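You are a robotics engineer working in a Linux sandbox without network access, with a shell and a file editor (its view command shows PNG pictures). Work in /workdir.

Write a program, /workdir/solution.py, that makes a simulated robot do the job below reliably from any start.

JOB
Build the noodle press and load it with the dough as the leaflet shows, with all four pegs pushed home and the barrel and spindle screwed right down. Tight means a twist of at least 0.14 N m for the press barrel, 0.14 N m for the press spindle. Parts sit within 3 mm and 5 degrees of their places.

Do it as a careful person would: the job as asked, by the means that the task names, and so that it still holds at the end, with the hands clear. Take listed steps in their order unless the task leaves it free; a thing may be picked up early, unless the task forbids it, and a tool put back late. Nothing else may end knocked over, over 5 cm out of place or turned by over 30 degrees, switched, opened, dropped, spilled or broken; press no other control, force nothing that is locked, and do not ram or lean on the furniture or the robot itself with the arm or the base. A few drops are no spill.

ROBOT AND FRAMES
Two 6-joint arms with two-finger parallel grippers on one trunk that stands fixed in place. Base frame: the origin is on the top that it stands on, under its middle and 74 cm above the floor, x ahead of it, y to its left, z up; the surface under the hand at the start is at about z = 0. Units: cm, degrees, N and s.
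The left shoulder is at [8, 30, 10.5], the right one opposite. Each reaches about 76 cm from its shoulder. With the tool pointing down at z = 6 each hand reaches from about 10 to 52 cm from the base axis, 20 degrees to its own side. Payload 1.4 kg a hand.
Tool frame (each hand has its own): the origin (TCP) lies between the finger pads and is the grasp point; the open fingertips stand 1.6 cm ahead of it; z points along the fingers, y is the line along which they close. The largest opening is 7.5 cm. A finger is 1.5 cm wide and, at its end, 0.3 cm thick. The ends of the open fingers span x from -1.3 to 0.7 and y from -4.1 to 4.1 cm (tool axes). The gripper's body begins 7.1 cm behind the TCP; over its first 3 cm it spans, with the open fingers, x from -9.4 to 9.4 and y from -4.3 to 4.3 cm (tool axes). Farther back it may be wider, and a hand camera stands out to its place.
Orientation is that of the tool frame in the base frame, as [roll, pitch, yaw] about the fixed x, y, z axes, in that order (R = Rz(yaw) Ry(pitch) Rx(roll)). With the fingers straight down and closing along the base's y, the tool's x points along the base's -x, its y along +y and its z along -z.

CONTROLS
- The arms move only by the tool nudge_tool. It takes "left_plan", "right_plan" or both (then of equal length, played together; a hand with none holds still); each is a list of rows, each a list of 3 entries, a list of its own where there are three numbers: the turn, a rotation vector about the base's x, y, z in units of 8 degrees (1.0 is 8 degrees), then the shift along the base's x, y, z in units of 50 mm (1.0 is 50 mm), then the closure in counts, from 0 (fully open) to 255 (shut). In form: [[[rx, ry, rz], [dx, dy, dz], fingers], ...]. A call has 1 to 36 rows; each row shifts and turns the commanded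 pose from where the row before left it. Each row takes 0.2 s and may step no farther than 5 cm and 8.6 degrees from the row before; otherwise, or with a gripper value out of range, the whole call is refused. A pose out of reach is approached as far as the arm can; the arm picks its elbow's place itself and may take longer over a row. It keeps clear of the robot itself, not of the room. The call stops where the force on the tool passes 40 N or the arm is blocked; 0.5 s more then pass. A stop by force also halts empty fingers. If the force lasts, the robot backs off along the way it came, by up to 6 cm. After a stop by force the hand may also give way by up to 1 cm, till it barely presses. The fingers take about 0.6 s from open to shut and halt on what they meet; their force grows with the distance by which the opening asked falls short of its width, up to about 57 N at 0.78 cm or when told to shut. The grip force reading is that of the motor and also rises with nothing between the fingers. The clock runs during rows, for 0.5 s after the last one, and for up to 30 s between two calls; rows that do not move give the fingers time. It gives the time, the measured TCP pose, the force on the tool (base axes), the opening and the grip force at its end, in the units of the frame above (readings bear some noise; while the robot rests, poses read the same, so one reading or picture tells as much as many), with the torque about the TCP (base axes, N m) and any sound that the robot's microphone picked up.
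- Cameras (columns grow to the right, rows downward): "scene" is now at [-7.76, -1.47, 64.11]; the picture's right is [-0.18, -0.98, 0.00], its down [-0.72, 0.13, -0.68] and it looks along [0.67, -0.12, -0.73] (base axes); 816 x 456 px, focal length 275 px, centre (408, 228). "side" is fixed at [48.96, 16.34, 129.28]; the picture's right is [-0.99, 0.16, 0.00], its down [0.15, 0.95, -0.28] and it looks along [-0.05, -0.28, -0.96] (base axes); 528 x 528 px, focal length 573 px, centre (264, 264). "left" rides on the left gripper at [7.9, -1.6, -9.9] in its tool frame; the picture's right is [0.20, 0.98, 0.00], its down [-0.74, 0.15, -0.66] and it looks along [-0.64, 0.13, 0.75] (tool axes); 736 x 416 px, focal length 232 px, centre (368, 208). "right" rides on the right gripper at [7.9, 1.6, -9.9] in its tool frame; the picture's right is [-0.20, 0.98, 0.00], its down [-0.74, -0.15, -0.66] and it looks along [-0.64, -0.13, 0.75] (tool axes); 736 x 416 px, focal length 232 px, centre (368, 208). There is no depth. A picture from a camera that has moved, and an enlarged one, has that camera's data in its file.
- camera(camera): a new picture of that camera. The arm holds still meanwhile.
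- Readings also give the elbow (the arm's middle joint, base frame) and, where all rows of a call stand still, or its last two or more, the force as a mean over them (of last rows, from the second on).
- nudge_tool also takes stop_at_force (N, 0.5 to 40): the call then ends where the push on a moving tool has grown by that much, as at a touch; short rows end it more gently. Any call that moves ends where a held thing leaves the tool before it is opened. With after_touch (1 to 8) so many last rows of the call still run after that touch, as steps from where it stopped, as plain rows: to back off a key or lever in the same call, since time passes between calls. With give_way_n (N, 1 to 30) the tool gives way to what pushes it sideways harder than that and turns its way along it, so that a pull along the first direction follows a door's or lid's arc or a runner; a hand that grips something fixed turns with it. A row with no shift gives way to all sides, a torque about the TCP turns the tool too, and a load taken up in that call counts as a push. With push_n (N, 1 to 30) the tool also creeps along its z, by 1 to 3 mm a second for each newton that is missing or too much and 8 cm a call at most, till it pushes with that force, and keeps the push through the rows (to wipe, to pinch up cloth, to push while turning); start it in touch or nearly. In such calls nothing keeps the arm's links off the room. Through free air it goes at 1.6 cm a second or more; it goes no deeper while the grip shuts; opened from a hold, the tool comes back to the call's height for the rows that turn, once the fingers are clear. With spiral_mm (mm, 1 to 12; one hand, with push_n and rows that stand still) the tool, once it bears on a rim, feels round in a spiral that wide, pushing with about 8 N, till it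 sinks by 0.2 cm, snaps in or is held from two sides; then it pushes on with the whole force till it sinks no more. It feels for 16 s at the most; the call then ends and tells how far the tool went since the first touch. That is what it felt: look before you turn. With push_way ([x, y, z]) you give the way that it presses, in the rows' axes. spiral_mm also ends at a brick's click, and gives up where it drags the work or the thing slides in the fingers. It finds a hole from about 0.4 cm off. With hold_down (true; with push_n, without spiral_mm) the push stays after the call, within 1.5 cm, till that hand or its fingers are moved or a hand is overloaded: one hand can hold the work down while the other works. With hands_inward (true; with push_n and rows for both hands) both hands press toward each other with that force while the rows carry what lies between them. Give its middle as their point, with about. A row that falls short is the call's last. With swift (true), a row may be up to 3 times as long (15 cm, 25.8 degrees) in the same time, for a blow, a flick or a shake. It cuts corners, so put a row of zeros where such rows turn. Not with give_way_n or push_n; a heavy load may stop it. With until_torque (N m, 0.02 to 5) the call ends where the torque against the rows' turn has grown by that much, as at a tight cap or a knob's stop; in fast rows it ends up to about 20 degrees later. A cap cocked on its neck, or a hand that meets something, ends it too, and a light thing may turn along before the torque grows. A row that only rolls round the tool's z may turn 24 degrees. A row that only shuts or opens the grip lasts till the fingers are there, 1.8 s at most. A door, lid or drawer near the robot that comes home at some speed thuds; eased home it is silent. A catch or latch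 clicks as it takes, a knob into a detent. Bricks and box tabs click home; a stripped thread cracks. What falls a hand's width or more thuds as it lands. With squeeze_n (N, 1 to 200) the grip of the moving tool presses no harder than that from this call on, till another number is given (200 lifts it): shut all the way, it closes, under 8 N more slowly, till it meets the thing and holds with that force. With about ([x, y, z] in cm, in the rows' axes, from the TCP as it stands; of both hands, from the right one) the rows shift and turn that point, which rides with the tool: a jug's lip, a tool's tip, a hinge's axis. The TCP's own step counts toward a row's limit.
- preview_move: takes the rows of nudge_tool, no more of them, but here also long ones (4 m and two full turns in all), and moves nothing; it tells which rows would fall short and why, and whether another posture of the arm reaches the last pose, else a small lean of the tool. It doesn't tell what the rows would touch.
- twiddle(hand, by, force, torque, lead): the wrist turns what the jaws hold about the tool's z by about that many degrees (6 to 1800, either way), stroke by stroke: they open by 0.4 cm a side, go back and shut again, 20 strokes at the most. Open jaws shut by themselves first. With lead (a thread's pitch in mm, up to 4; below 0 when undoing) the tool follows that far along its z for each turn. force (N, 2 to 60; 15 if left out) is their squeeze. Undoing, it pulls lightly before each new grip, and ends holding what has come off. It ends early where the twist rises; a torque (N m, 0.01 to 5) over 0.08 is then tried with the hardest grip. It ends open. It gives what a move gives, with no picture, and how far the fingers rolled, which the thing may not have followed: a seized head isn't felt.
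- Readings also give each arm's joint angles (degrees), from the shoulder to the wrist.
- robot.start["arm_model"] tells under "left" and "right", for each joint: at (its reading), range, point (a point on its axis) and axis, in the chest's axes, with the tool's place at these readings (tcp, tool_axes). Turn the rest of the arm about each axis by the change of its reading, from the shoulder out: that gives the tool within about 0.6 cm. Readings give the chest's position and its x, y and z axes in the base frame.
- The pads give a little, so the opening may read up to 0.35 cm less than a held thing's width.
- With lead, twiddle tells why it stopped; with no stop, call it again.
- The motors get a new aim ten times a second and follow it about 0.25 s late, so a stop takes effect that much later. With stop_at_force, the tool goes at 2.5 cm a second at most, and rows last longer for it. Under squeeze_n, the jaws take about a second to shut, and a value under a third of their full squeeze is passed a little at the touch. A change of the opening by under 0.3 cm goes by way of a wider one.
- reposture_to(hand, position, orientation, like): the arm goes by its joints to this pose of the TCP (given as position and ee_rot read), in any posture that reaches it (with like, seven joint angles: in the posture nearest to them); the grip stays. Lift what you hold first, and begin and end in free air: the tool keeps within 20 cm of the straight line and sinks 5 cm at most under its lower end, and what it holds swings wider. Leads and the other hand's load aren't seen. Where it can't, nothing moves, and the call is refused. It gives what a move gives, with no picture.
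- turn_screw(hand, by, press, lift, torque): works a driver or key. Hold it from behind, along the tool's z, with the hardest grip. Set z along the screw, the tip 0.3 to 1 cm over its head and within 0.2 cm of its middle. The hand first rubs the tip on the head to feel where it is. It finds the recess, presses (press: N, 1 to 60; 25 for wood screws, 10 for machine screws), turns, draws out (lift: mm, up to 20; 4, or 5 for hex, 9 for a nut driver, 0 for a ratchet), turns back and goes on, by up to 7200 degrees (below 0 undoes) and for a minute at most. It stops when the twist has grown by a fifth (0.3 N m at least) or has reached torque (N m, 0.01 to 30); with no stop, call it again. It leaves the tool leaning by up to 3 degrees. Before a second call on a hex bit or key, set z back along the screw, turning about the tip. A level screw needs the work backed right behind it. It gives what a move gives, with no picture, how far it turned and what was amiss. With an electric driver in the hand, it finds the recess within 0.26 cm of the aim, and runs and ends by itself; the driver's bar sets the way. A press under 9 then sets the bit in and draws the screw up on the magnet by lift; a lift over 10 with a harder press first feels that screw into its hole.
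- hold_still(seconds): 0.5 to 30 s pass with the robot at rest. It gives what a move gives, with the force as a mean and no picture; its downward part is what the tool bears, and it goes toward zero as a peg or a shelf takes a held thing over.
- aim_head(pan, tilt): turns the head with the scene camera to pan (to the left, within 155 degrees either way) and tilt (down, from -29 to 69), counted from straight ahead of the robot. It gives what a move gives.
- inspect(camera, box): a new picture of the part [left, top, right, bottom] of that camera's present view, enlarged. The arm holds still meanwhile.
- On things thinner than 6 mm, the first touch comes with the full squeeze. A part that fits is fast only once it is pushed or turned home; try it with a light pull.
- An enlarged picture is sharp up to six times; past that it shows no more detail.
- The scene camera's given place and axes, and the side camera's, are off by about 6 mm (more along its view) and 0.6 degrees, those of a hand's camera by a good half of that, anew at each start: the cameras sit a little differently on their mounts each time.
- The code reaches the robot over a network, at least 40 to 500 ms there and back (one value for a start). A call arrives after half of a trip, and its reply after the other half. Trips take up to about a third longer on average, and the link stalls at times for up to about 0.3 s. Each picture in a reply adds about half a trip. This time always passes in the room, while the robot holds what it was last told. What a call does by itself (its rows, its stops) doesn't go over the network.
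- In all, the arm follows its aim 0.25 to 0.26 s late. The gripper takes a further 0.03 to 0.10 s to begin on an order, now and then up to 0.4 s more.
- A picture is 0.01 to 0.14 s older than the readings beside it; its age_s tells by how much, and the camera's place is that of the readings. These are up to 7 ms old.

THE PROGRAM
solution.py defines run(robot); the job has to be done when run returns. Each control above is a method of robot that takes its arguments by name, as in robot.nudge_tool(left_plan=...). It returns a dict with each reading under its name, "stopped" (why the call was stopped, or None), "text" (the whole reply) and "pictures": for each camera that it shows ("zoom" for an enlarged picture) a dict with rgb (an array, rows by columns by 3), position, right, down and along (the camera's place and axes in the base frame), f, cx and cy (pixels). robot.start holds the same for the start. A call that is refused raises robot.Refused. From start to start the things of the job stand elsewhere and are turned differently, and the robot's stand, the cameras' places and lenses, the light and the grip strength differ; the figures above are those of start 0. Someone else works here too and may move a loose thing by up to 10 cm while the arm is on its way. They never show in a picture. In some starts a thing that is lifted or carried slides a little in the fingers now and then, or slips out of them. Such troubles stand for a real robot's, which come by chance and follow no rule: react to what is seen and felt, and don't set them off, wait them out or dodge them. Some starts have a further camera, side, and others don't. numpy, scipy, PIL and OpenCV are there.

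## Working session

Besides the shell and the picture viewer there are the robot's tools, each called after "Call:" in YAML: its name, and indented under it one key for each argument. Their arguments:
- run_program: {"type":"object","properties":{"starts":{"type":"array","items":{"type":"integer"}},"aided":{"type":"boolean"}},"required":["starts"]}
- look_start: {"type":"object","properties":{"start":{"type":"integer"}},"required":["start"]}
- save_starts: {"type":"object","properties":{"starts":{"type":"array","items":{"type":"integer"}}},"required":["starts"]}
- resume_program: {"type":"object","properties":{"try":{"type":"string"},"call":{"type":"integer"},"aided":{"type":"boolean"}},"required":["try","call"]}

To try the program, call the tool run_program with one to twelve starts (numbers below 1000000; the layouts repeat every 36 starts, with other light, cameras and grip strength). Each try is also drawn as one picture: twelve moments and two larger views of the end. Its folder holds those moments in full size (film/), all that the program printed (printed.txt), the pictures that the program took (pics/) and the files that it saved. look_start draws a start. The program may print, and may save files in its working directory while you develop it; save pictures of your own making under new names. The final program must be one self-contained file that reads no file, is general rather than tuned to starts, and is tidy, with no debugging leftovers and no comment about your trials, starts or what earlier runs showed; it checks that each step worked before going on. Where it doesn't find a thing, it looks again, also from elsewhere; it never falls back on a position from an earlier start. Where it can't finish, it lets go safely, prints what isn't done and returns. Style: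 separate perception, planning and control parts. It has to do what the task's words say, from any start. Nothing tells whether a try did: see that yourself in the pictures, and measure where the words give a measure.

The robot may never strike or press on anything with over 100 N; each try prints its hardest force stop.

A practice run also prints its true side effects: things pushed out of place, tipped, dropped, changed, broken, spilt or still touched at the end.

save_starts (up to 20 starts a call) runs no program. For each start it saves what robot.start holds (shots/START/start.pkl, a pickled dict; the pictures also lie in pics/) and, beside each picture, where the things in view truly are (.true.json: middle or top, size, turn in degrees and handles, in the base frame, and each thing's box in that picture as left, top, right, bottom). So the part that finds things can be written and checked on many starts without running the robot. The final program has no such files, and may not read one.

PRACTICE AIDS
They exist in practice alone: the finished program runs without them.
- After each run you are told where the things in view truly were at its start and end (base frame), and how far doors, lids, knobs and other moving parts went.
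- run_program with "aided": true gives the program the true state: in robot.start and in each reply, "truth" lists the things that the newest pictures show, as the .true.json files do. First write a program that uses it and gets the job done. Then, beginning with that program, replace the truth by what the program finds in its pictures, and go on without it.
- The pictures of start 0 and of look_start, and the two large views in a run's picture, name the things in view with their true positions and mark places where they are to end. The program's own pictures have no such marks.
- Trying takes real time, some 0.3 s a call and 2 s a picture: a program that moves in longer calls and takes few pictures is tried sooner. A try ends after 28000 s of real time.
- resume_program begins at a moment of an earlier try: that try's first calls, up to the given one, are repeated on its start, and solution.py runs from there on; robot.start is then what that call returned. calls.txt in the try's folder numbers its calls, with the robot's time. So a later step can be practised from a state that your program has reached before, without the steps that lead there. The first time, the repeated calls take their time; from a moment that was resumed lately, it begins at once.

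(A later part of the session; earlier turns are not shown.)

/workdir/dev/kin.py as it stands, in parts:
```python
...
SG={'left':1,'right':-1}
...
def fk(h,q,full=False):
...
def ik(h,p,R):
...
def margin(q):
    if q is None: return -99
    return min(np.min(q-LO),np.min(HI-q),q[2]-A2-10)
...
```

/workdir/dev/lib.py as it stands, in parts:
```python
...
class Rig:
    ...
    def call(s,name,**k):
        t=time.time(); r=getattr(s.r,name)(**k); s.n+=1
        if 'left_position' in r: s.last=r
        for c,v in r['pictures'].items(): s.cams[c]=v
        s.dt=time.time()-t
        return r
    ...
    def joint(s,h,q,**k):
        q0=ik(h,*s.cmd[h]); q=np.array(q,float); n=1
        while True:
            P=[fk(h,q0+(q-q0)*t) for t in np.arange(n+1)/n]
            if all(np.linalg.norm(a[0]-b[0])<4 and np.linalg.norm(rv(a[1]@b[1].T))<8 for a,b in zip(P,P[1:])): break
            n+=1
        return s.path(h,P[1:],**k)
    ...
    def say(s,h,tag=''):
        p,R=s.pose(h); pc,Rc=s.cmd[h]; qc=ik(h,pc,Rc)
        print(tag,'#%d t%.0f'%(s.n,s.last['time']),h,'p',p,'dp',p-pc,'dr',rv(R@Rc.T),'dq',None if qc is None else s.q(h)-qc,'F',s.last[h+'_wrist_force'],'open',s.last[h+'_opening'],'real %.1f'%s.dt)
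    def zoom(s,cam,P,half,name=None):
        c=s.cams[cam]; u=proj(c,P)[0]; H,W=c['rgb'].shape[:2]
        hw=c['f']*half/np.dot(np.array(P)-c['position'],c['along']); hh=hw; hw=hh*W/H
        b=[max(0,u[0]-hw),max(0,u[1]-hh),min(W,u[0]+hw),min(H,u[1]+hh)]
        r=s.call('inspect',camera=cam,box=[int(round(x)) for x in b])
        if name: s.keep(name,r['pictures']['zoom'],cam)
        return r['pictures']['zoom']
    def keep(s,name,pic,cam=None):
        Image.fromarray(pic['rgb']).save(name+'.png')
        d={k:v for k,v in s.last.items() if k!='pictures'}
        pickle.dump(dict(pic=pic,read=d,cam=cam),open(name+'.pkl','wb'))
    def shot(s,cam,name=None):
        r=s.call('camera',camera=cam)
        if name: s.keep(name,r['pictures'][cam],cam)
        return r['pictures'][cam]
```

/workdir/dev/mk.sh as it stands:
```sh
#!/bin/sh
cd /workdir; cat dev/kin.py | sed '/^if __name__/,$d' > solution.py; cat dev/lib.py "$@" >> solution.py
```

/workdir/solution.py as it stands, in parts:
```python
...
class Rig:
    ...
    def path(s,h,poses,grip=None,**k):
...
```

View /workdir/pics/a.png

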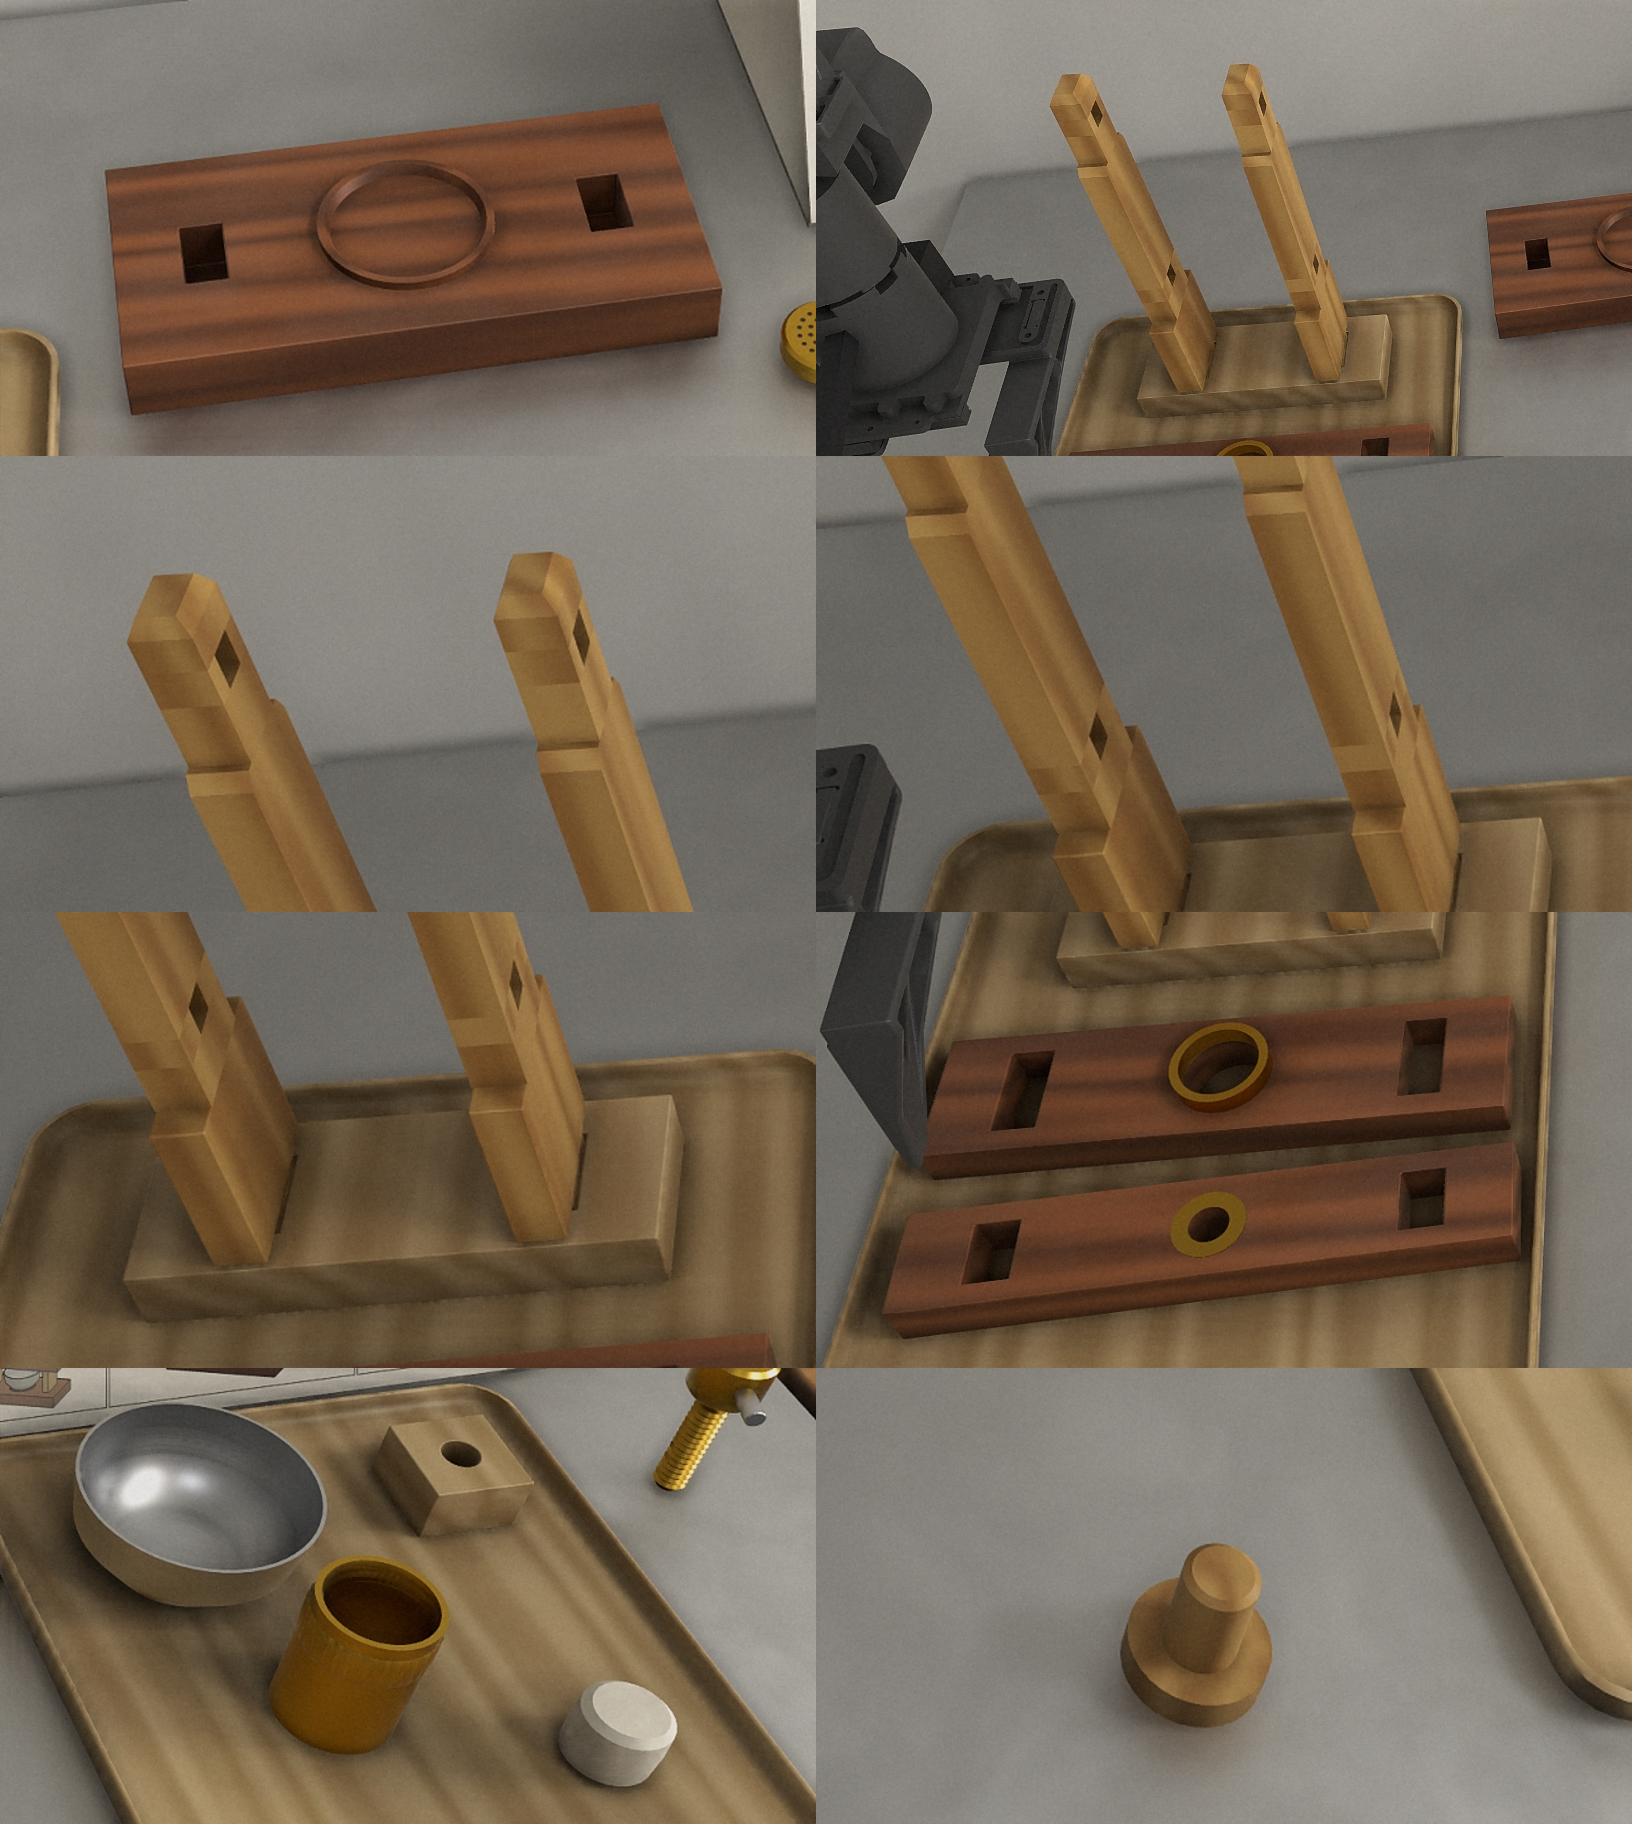

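View /workdir/pics/b.png

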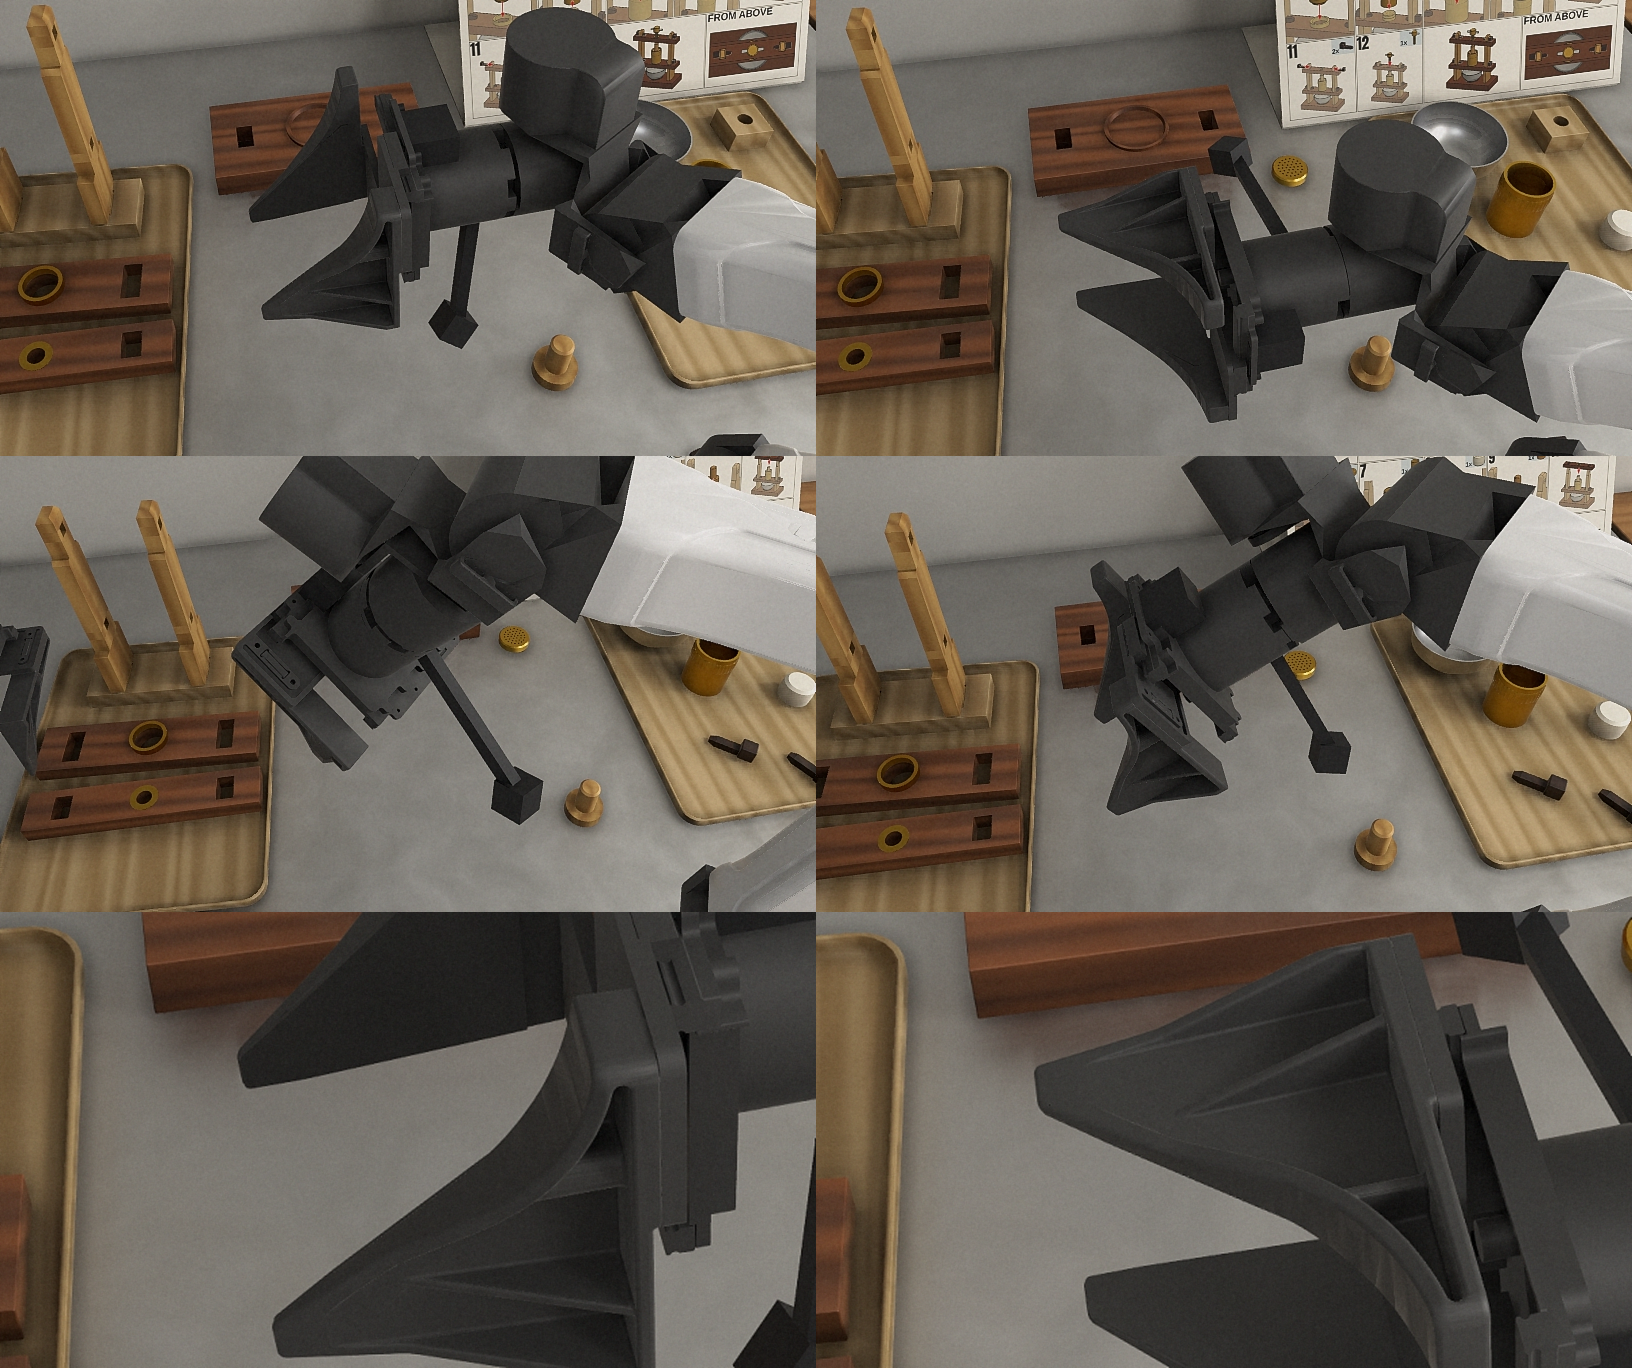

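```bash
cd /workdir; cat >> dev/lib.py <<'E'
CAM={'left':(np.array([7.9,-1.6,-9.9]),np.array([[0.20,0.98,0.0],[-0.74,0.15,-0.66],[-0.64,0.13,0.75]]).T),
     'right':(np.array([7.9,1.6,-9.9]),np.array([[-0.20,0.98,0.0],[-0.74,-0.15,-0.66],[-0.64,-0.13,0.75]]).T)}
HANDPTS=np.array([[0,4,1.6],[0,-4,1.6],[-9,5,-7],[-9,-5,-7],[0,6,-7],[0,-6,-7],[9,0,-11],[4,0,-11],[-4.4,0,-12],[-12,0,-17],[0,0,-4]])
def safe(h,q,truth,zmin=9):
    if margin(q)<3: return False
    p,R,J=fk(h,q,True)
    P=np.r_[p+HANDPTS@R.T,[J[1]+(J[2]-J[1])*t for t in (0,.3,.6,1)],[J[3]]]
    if P[:,2].min()<zmin: return False
    if P[:,0].max()>55: return False
    if (np.hypot(P[:,0]+8,P[:,1])<9).any(): return False
    if (np.hypot(P[:,0]-6,P[:,1]+30*SG[h])<16).any(): return False
    if (np.hypot(P[:11,0]-6,P[:11,1]-30*SG[h])<12).any(): return False
    for t in truth:
        if t['name']=='press post':
            c=t['centre']
            if ((np.hypot(P[:,0]-c[0],P[:,1]-c[1])<7)&(P[:,2]<32)).any(): return False
    return True
def safepath(h,a,b,truth,zmin=8):
    return all(safe(h,a+(b-a)*t,truth,zmin) for t in np.linspace(0,1,25))
def campose(h,p,R): return p+R@CAM[h][0],R@CAM[h][1]
E
cat > dev/e2.py <<'E'
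def run(robot):
    g=Rig(robot); truth=robot.start['truth']
    pickle.dump(robot.start,open('start.pkl','wb'))
    T={t['name']:t for t in truth}
    rng=np.random.default_rng(int(abs(T['press base']['centre'][0]*10)))
    B=np.array(T['press base']['centre'])
    for h in SG:
        p,R=g.cmd[h]; q=ik(h,p,R)
        g.joint(h,[q[0],-25,85,80,90,0]); g.joint(h,[-50,-25,85,80,90,0])
    g.shot('scene','scene')
    for n in ['press base','press bed','press beam']: g.zoom('scene',T[n]['centre'],14,'sc_'+n[6:])
    g.zoom('scene',T['press post']['centre'],15,'sc_post')
    for h in SG:
        cur=ik(h,*g.cmd[h]); home=cur.copy(); k=0
        for it in range(200000):
            q=rng.uniform([-10,-50,50,-20,10,-110],[100,60,160,86,170,110])
            if np.abs(q-cur).max()>100: continue
            p,R=fk(h,q); c,C=campose(h,p,R); v=C.T@(B-c)
            if not(15<v[2]<42) or abs(v[0]/v[2])>0.75 or not(-0.65<v[1]/v[2]<-0.15) or c[2]<14: continue
            if not safe(h,q,truth) or not safepath(h,cur,q,truth): continue
            if k>=19 and not safepath(h,q,home,truth): continue
            r=g.joint(h,q); cur=q
            g.shot(h,'%s_%02d'%(h,k)); g.say(h)
            k+=1
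            if k==20: break
        g.joint(h,home)
E
dev/mk.sh dev/e2.py
```

```text
(no output)
```

Call:
run_program:
  starts: [12,14,18]
  aided: true

```text
start 12: the program ran to its end; ended at 22 s after 11 calls; force stops 0; side effects: none; picture: runs/005_start12/film.png
truly, at the start (base frame, cm): press base middle [44.9, 0.8, 1.6], turned -121.0 degrees; press post middle [50.9, 34.4, 13.3], turned -94.0 degrees; press post middle [50.3, 25.4, 13.3], turned -94.0 degrees; steel bowl middle [45.5, -27.8, 2.7], turned -94.0 degrees; press bed middle [41.1, 30.5, 1.8], turned -94.0 degrees; noodle die middle [34.9, -32.2, 1.3], turned -62.0 degrees; rice dough middle [38.8, -59.5, 1.4], turned -24.0 degrees; press plunger middle [24.2, -7.0, 2.4], turned 73.0 degrees; press beam middle [32.1, 31.1, 1.5], turned -94.0 degrees; press peg middle [27.9, -37.6, 1.4], turned 98.0 degrees; press peg middle [27.4, -45.5, 1.4], turned 32.0 degrees; press peg middle [22.2, -35.8, 1.4], turned -88.0 degrees; press peg middle [9.5, -45.7, 0.9], turned -166.0 degrees; press barrel middle [35.4, -42.0, 3.6], turned -47.0 degrees; press spindle middle [46.4, -46.1, 4.4], turned 164.0 degrees; fittings tray middle [35.6, -35.0, 1.6], turned -88.0 degrees
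truly, at the end (base frame, cm): press base middle [44.9, 0.8, 1.6], turned -121.0 degrees; press post middle [50.9, 34.4, 13.3], turned -94.0 degrees; press post middle [50.3, 25.4, 13.3], turned -94.0 degrees; steel bowl middle [45.5, -27.8, 2.7], turned -94.0 degrees; press bed middle [41.1, 30.5, 1.8], turned -94.0 degrees; noodle die middle [34.9, -32.2, 1.3], turned -62.0 degrees; rice dough middle [38.8, -59.5, 1.4], turned -24.0 degrees; press plunger middle [24.2, -7.0, 2.4], turned 73.0 degrees; press beam middle [32.1, 31.1, 1.5], turned -94.0 degrees; press peg middle [27.9, -37.6, 1.4], turned 98.0 degrees; press peg middle [27.4, -45.5, 1.4], turned 32.0 degrees; press peg middle [22.2, -35.8, 1.4], turned -88.0 degrees; press barrel middle [35.4, -42.0, 3.6], turned -47.0 degrees; press spindle middle [46.4, -46.1, 4.4], turned 164.0 degrees; fittings tray middle [35.6, -35.0, 1.6], turned -88.0 degrees; frame tray middle [39.6, 30.6, 1.4], turned -94.0 degrees

start 14: the program ran to its end; ended at 23 s after 11 calls; force stops 0; side effects: none; picture: runs/005_start14/film.png
truly, at the start (base frame, cm): press base middle [35.6, -9.9, 1.6], turned 52.0 degrees; press post middle [47.9, 30.5, 13.3], turned -94.0 degrees; press post middle [47.3, 21.5, 13.3], turned -94.0 degrees; steel bowl middle [47.7, -30.3, 2.7], turned 8.0 degrees; press bed middle [38.1, 26.6, 1.8], turned -94.0 degrees; noodle die middle [13.1, -14.1, 0.8], turned 94.0 degrees; rice dough middle [41.1, -59.5, 1.4], turned 92.0 degrees; press plunger middle [18.5, -2.9, 2.4], turned 63.0 degrees; press beam middle [19.7, 10.8, 1.0], turned 164.0 degrees; press peg middle [28.7, -37.8, 1.4], turned -90.0 degrees; press peg middle [31.2, -46.4, 1.4], turned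 -156.0 degrees; press peg middle [11.5, -37.4, 0.9], turned 2.0 degrees; press peg middle [35.2, -59.9, 0.9], turned 123.0 degrees; press barrel middle [35.7, -37.5, 3.6], turned -90.0 degrees; press spindle middle [46.9, -51.5, 3.9], turned -24.0 degrees; frame tray middle [36.6, 26.7, 1.4], turned -94.0 degrees
truly, at the end (base frame, cm): press base middle [35.6, -9.9, 1.6], turned 52.0 degrees; press post middle [47.9, 30.5, 13.3], turned -94.0 degrees; press post middle [47.3, 21.5, 13.3], turned -94.0 degrees; steel bowl middle [47.7, -30.3, 2.7], turned 8.0 degrees; press bed middle [38.1, 26.6, 1.8], turned -94.0 degrees; noodle die middle [13.1, -14.1, 0.8], turned 94.0 degrees; rice dough middle [41.1, -59.5, 1.4], turned 92.0 degrees; press plunger middle [18.5, -2.9, 2.4], turned 63.0 degrees; press beam middle [19.7, 10.8, 1.0], turned 164.0 degrees; press peg middle [28.7, -37.8, 1.4], turned -90.0 degrees; press peg middle [31.2, -46.4, 1.4], turned -156.0 degrees; press peg middle [11.5, -37.4, 0.9], turned 2.0 degrees; press peg middle [35.2, -59.9, 0.9], turned 123.0 degrees; press barrel middle [35.7, -37.5, 3.6], turned -90.0 degrees; press spindle middle [46.9, -51.5, 3.9], turned -24.0 degrees; fittings tray middle [37.2, -37.5, 1.6], turned -90.0 degrees

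start 18: the program ran to its end; ended at 20 s after 11 calls; force stops 0; side effects: none; picture: runs/005_start18/film.png
truly, at the start (base frame, cm): press base middle [40.2, 3.6, 1.6], turned 176.0 degrees; press post middle [47.2, 37.3, 13.3], turned -104.0 degrees; press post middle [45.1, 28.6, 13.3], turned -104.0 degrees; steel bowl middle [41.7, -27.0, 2.7], turned -90.0 degrees; press bed middle [36.9, 35.2, 1.8], turned -104.0 degrees; noodle die middle [10.5, 10.5, 0.8], turned 122.0 degrees; rice dough middle [34.2, -53.4, 1.4], turned -120.0 degrees; press plunger middle [14.2, -8.5, 2.4], turned -179.0 degrees; press beam middle [28.2, 37.3, 1.5], turned -104.0 degrees; press peg middle [22.3, -35.4, 1.4], turned -156.0 degrees; press peg middle [25.2, -50.2, 0.9], turned 115.0 degrees; press peg middle [21.4, -40.8, 1.4], turned 46.0 degrees; press peg middle [13.3, -43.5, 0.9], turned 50.0 degrees; press barrel middle [29.1, -31.6, 3.6], turned 12.0 degrees; press spindle middle [40.7, -43.1, 4.4], turned -119.0 degrees; frame tray middle [35.5, 35.6, 1.4], turned -104.0 degrees
truly, at the end (base frame, cm): press base middle [40.2, 3.6, 1.6], turned 176.0 degrees; press post middle [47.2, 37.3, 13.3], turned -104.0 degrees; press post middle [45.1, 28.6, 13.3], turned -104.0 degrees; steel bowl middle [41.7, -27.0, 2.7], turned -90.0 degrees; press bed middle [36.9, 35.2, 1.8], turned -104.0 degrees; noodle die middle [10.5, 10.5, 0.8], turned 122.0 degrees; rice dough middle [34.2, -53.4, 1.4], turned -120.0 degrees; press plunger middle [14.2, -8.5, 2.4], turned -179.0 degrees; press beam middle [28.2, 37.3, 1.5], turned -104.0 degrees; press peg middle [22.3, -35.4, 1.4], turned -156.0 degrees; press peg middle [25.2, -50.2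, 0.9], turned 115.0 degrees; press peg middle [21.4, -40.8, 1.4], turned 46.0 degrees; press peg middle [13.3, -43.5, 0.9], turned 50.0 degrees; press barrel middle [29.1, -31.6, 3.6], turned 12.0 degrees; press spindle middle [40.7, -43.1, 4.4], turned -119.0 degrees; fittings tray middle [32.2, -32.5, 1.6], turned -90.0 degrees
```

```bash
cd /workdir/runs; ls -l --time-style=full-iso . ; ls -l --time-style=full-iso */scene.png */printed.txt
```

```text
total 20
drwxr-xr-x 4 agent agent 4096 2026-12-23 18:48:42.306943605 +0000 001_start0
drwxr-xr-x 4 agent agent 4096 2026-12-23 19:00:02.234972284 +0000 004_start0
drwxr-xr-x 4 agent agent 4096 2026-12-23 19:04:51.318984477 +0000 005_start12
drwxr-xr-x 4 agent agent 4096 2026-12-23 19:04:51.054984466 +0000 005_start14
drwxr-xr-x 4 agent agent 4096 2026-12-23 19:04:50.998984463 +0000 005_start18
-rw-r--r-- 1 agent agent   4985 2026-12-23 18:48:26.490942938 +0000 001_start0/printed.txt
-rw-r--r-- 1 agent agent   7532 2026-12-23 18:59:53.873088141 +0000 004_start0/printed.txt
-rw-r--r-- 1 agent agent      0 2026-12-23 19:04:11.805359939 +0000 005_start12/printed.txt
-rw-r--r-- 1 agent agent 502163 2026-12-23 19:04:18.222983081 +0000 005_start12/scene.png
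-rw-r--r-- 1 agent agent      0 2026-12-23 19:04:10.842312810 +0000 005_start14/printed.txt
-rw-r--r-- 1 agent agent 528325 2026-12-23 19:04:17.022983030 +0000 005_start14/scene.png
-rw-r--r-- 1 agent agent      0 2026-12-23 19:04:12.035213373 +0000 005_start18/printed.txt
-rw-r--r-- 1 agent agent 486926 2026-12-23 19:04:17.554983053 +0000 005_start18/scene.png
```

```bash
cd /workdir; sed -i 's/g.joint(h,\[q\[0\],-25,85,80,90,0\]); g.joint(h,\[-50,-25,85,80,90,0\])/g.joint(h,[q[0],-25,85,60,90,0]); g.joint(h,[-50,-25,85,60,90,0])/' dev/e2.py
python3 - <<'E'
import re
s=open('/workdir/dev/e2.py').read()
s=s.replace("g.joint(h,[q[0],-25,85,60,90,0]); g.joint(h,[-50,-25,85,60,90,0])","g.joint(h,[q[0],-30,80,80,90,0]); g.joint(h,[q[0],-45,80,70,90,0]); g.joint(h,[-30,-45,80,70,90,0])")
open('/workdir/dev/e2.py','w').write(s)
E
dev/mk.sh dev/e2.py; python3 - <<'E'
import sys; sys.path.insert(0,'/workdir')
from solution import *
for st in (12,14,18):
  s=pickle.load(open('shots/%d/start.pkl'%st,'rb')); import json
  truth=json.load(open('shots/%d/pics/000_scene.true.json'%st))['things']
  B=np.array(truth[0]['centre']); rng=np.random.default_rng(0)
  for h in SG:
    cur=np.array([-30,-45,80,70,90,0.]); print(fk(h,cur)[0],safe(h,cur,truth))
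    n=[0,0,0]
    for it in range(20000):
        q=rng.uniform([-10,-50,50,-20,10,-110],[100,60,160,86,170,110])
        p,R=fk(h,q); c,C=campose(h,p,R); v=C.T@(B-c)
        if not(15<v[2]<42) or abs(v[0]/v[2])>0.75 or not(-0.65<v[1]/v[2]<-0.15) or c[2]<14: continue
        n[0]+=1
        if safe(h,q,truth):
            n[1]+=1; n[2]+=safepath(h,cur,q,truth)
    print(st,h,n)
E
```

```text
[18.59 37.27 42.21] False
12 left [492, 296, 0]
[ 18.59 -37.27  42.21] False
12 right [443, 302, 0]
[18.59 37.27 42.21] False
14 left [479, 277, 0]
[ 18.59 -37.27  42.21] False
14 right [367, 190, 0]
[18.59 37.27 42.21] False
18 left [490, 258, 0]
[ 18.59 -37.27  42.21] False
18 right [447, 277, 0]
```

```bash
cd /workdir; python3 - <<'E'
s=open('/workdir/dev/lib.py').read()
s=s.replace("if (np.hypot(P[:,0]+8,P[:,1])<9).any(): return False","if (np.hypot(P[:,0]+8,P[:,1])<10).any(): return False")
s=s.replace("if (np.hypot(P[:11,0]-6,P[:11,1]-30*SG[h])<12).any(): return False","if ((np.hypot(P[:11,0]-6,P[:11,1]-30*SG[h])<12)&(P[:11,2]<28)).any(): return False")
open('/workdir/dev/lib.py','w').write(s)
E
dev/mk.sh dev/e2.py; python3 - <<'E'
import sys; sys.path.insert(0,'/workdir')
from solution import *
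for st in (12,14,18):
  s=pickle.load(open('shots/%d/start.pkl'%st,'rb')); import json
  truth=json.load(open('shots/%d/pics/000_scene.true.json'%st))['things']
  B=np.array(truth[0]['centre']); rng=np.random.default_rng(0)
  for h in SG:
    cur=np.array([-30,-45,80,70,90,0.]); print(fk(h,cur)[0],safe(h,cur,truth))
    n=[0,0,0]
    for it in range(10000):
        q=rng.uniform([-10,-50,50,-20,10,-110],[100,60,160,86,170,110])
        p,R=fk(h,q); c,C=campose(h,p,R); v=C.T@(B-c)
        if not(15<v[2]<42) or abs(v[0]/v[2])>0.75 or not(-0.65<v[1]/v[2]<-0.15) or c[2]<14: continue
        n[0]+=1
        if safe(h,q,truth):
            n[1]+=1; n[2]+=safepath(h,cur,q,truth)
    print(st,h,n)
E
```

```text
[18.59 37.27 42.21] True
12 left [243, 143, 124]
[ 18.59 -37.27  42.21] True
12 right [258, 184, 171]
[18.59 37.27 42.21] True
14 left [242, 136, 104]
[ 18.59 -37.27  42.21] True
14 right [192, 113, 104]
[18.59 37.27 42.21] True
18 left [234, 123, 87]
[ 18.59 -37.27  42.21] True
18 right [266, 191, 179]
```

```bash
cd /workdir; cat >> dev/e2.py <<'E'
        for gr in (0,128,255):
            g.path(h,[g.cmd[h]]*5,grip=gr); g.say(h)
            r=g.call('inspect',camera=h,box=[248,130,488,266]); g.keep('%s_fing%d'%(h,gr),r['pictures']['zoom'],h)
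            if gr!=128: g.shot(h,'%s_fingw%d'%(h,gr))
        g.path(h,[g.cmd[h]]*4,grip=0)
E
dev/mk.sh dev/e2.py
```

```text
(no output)
```

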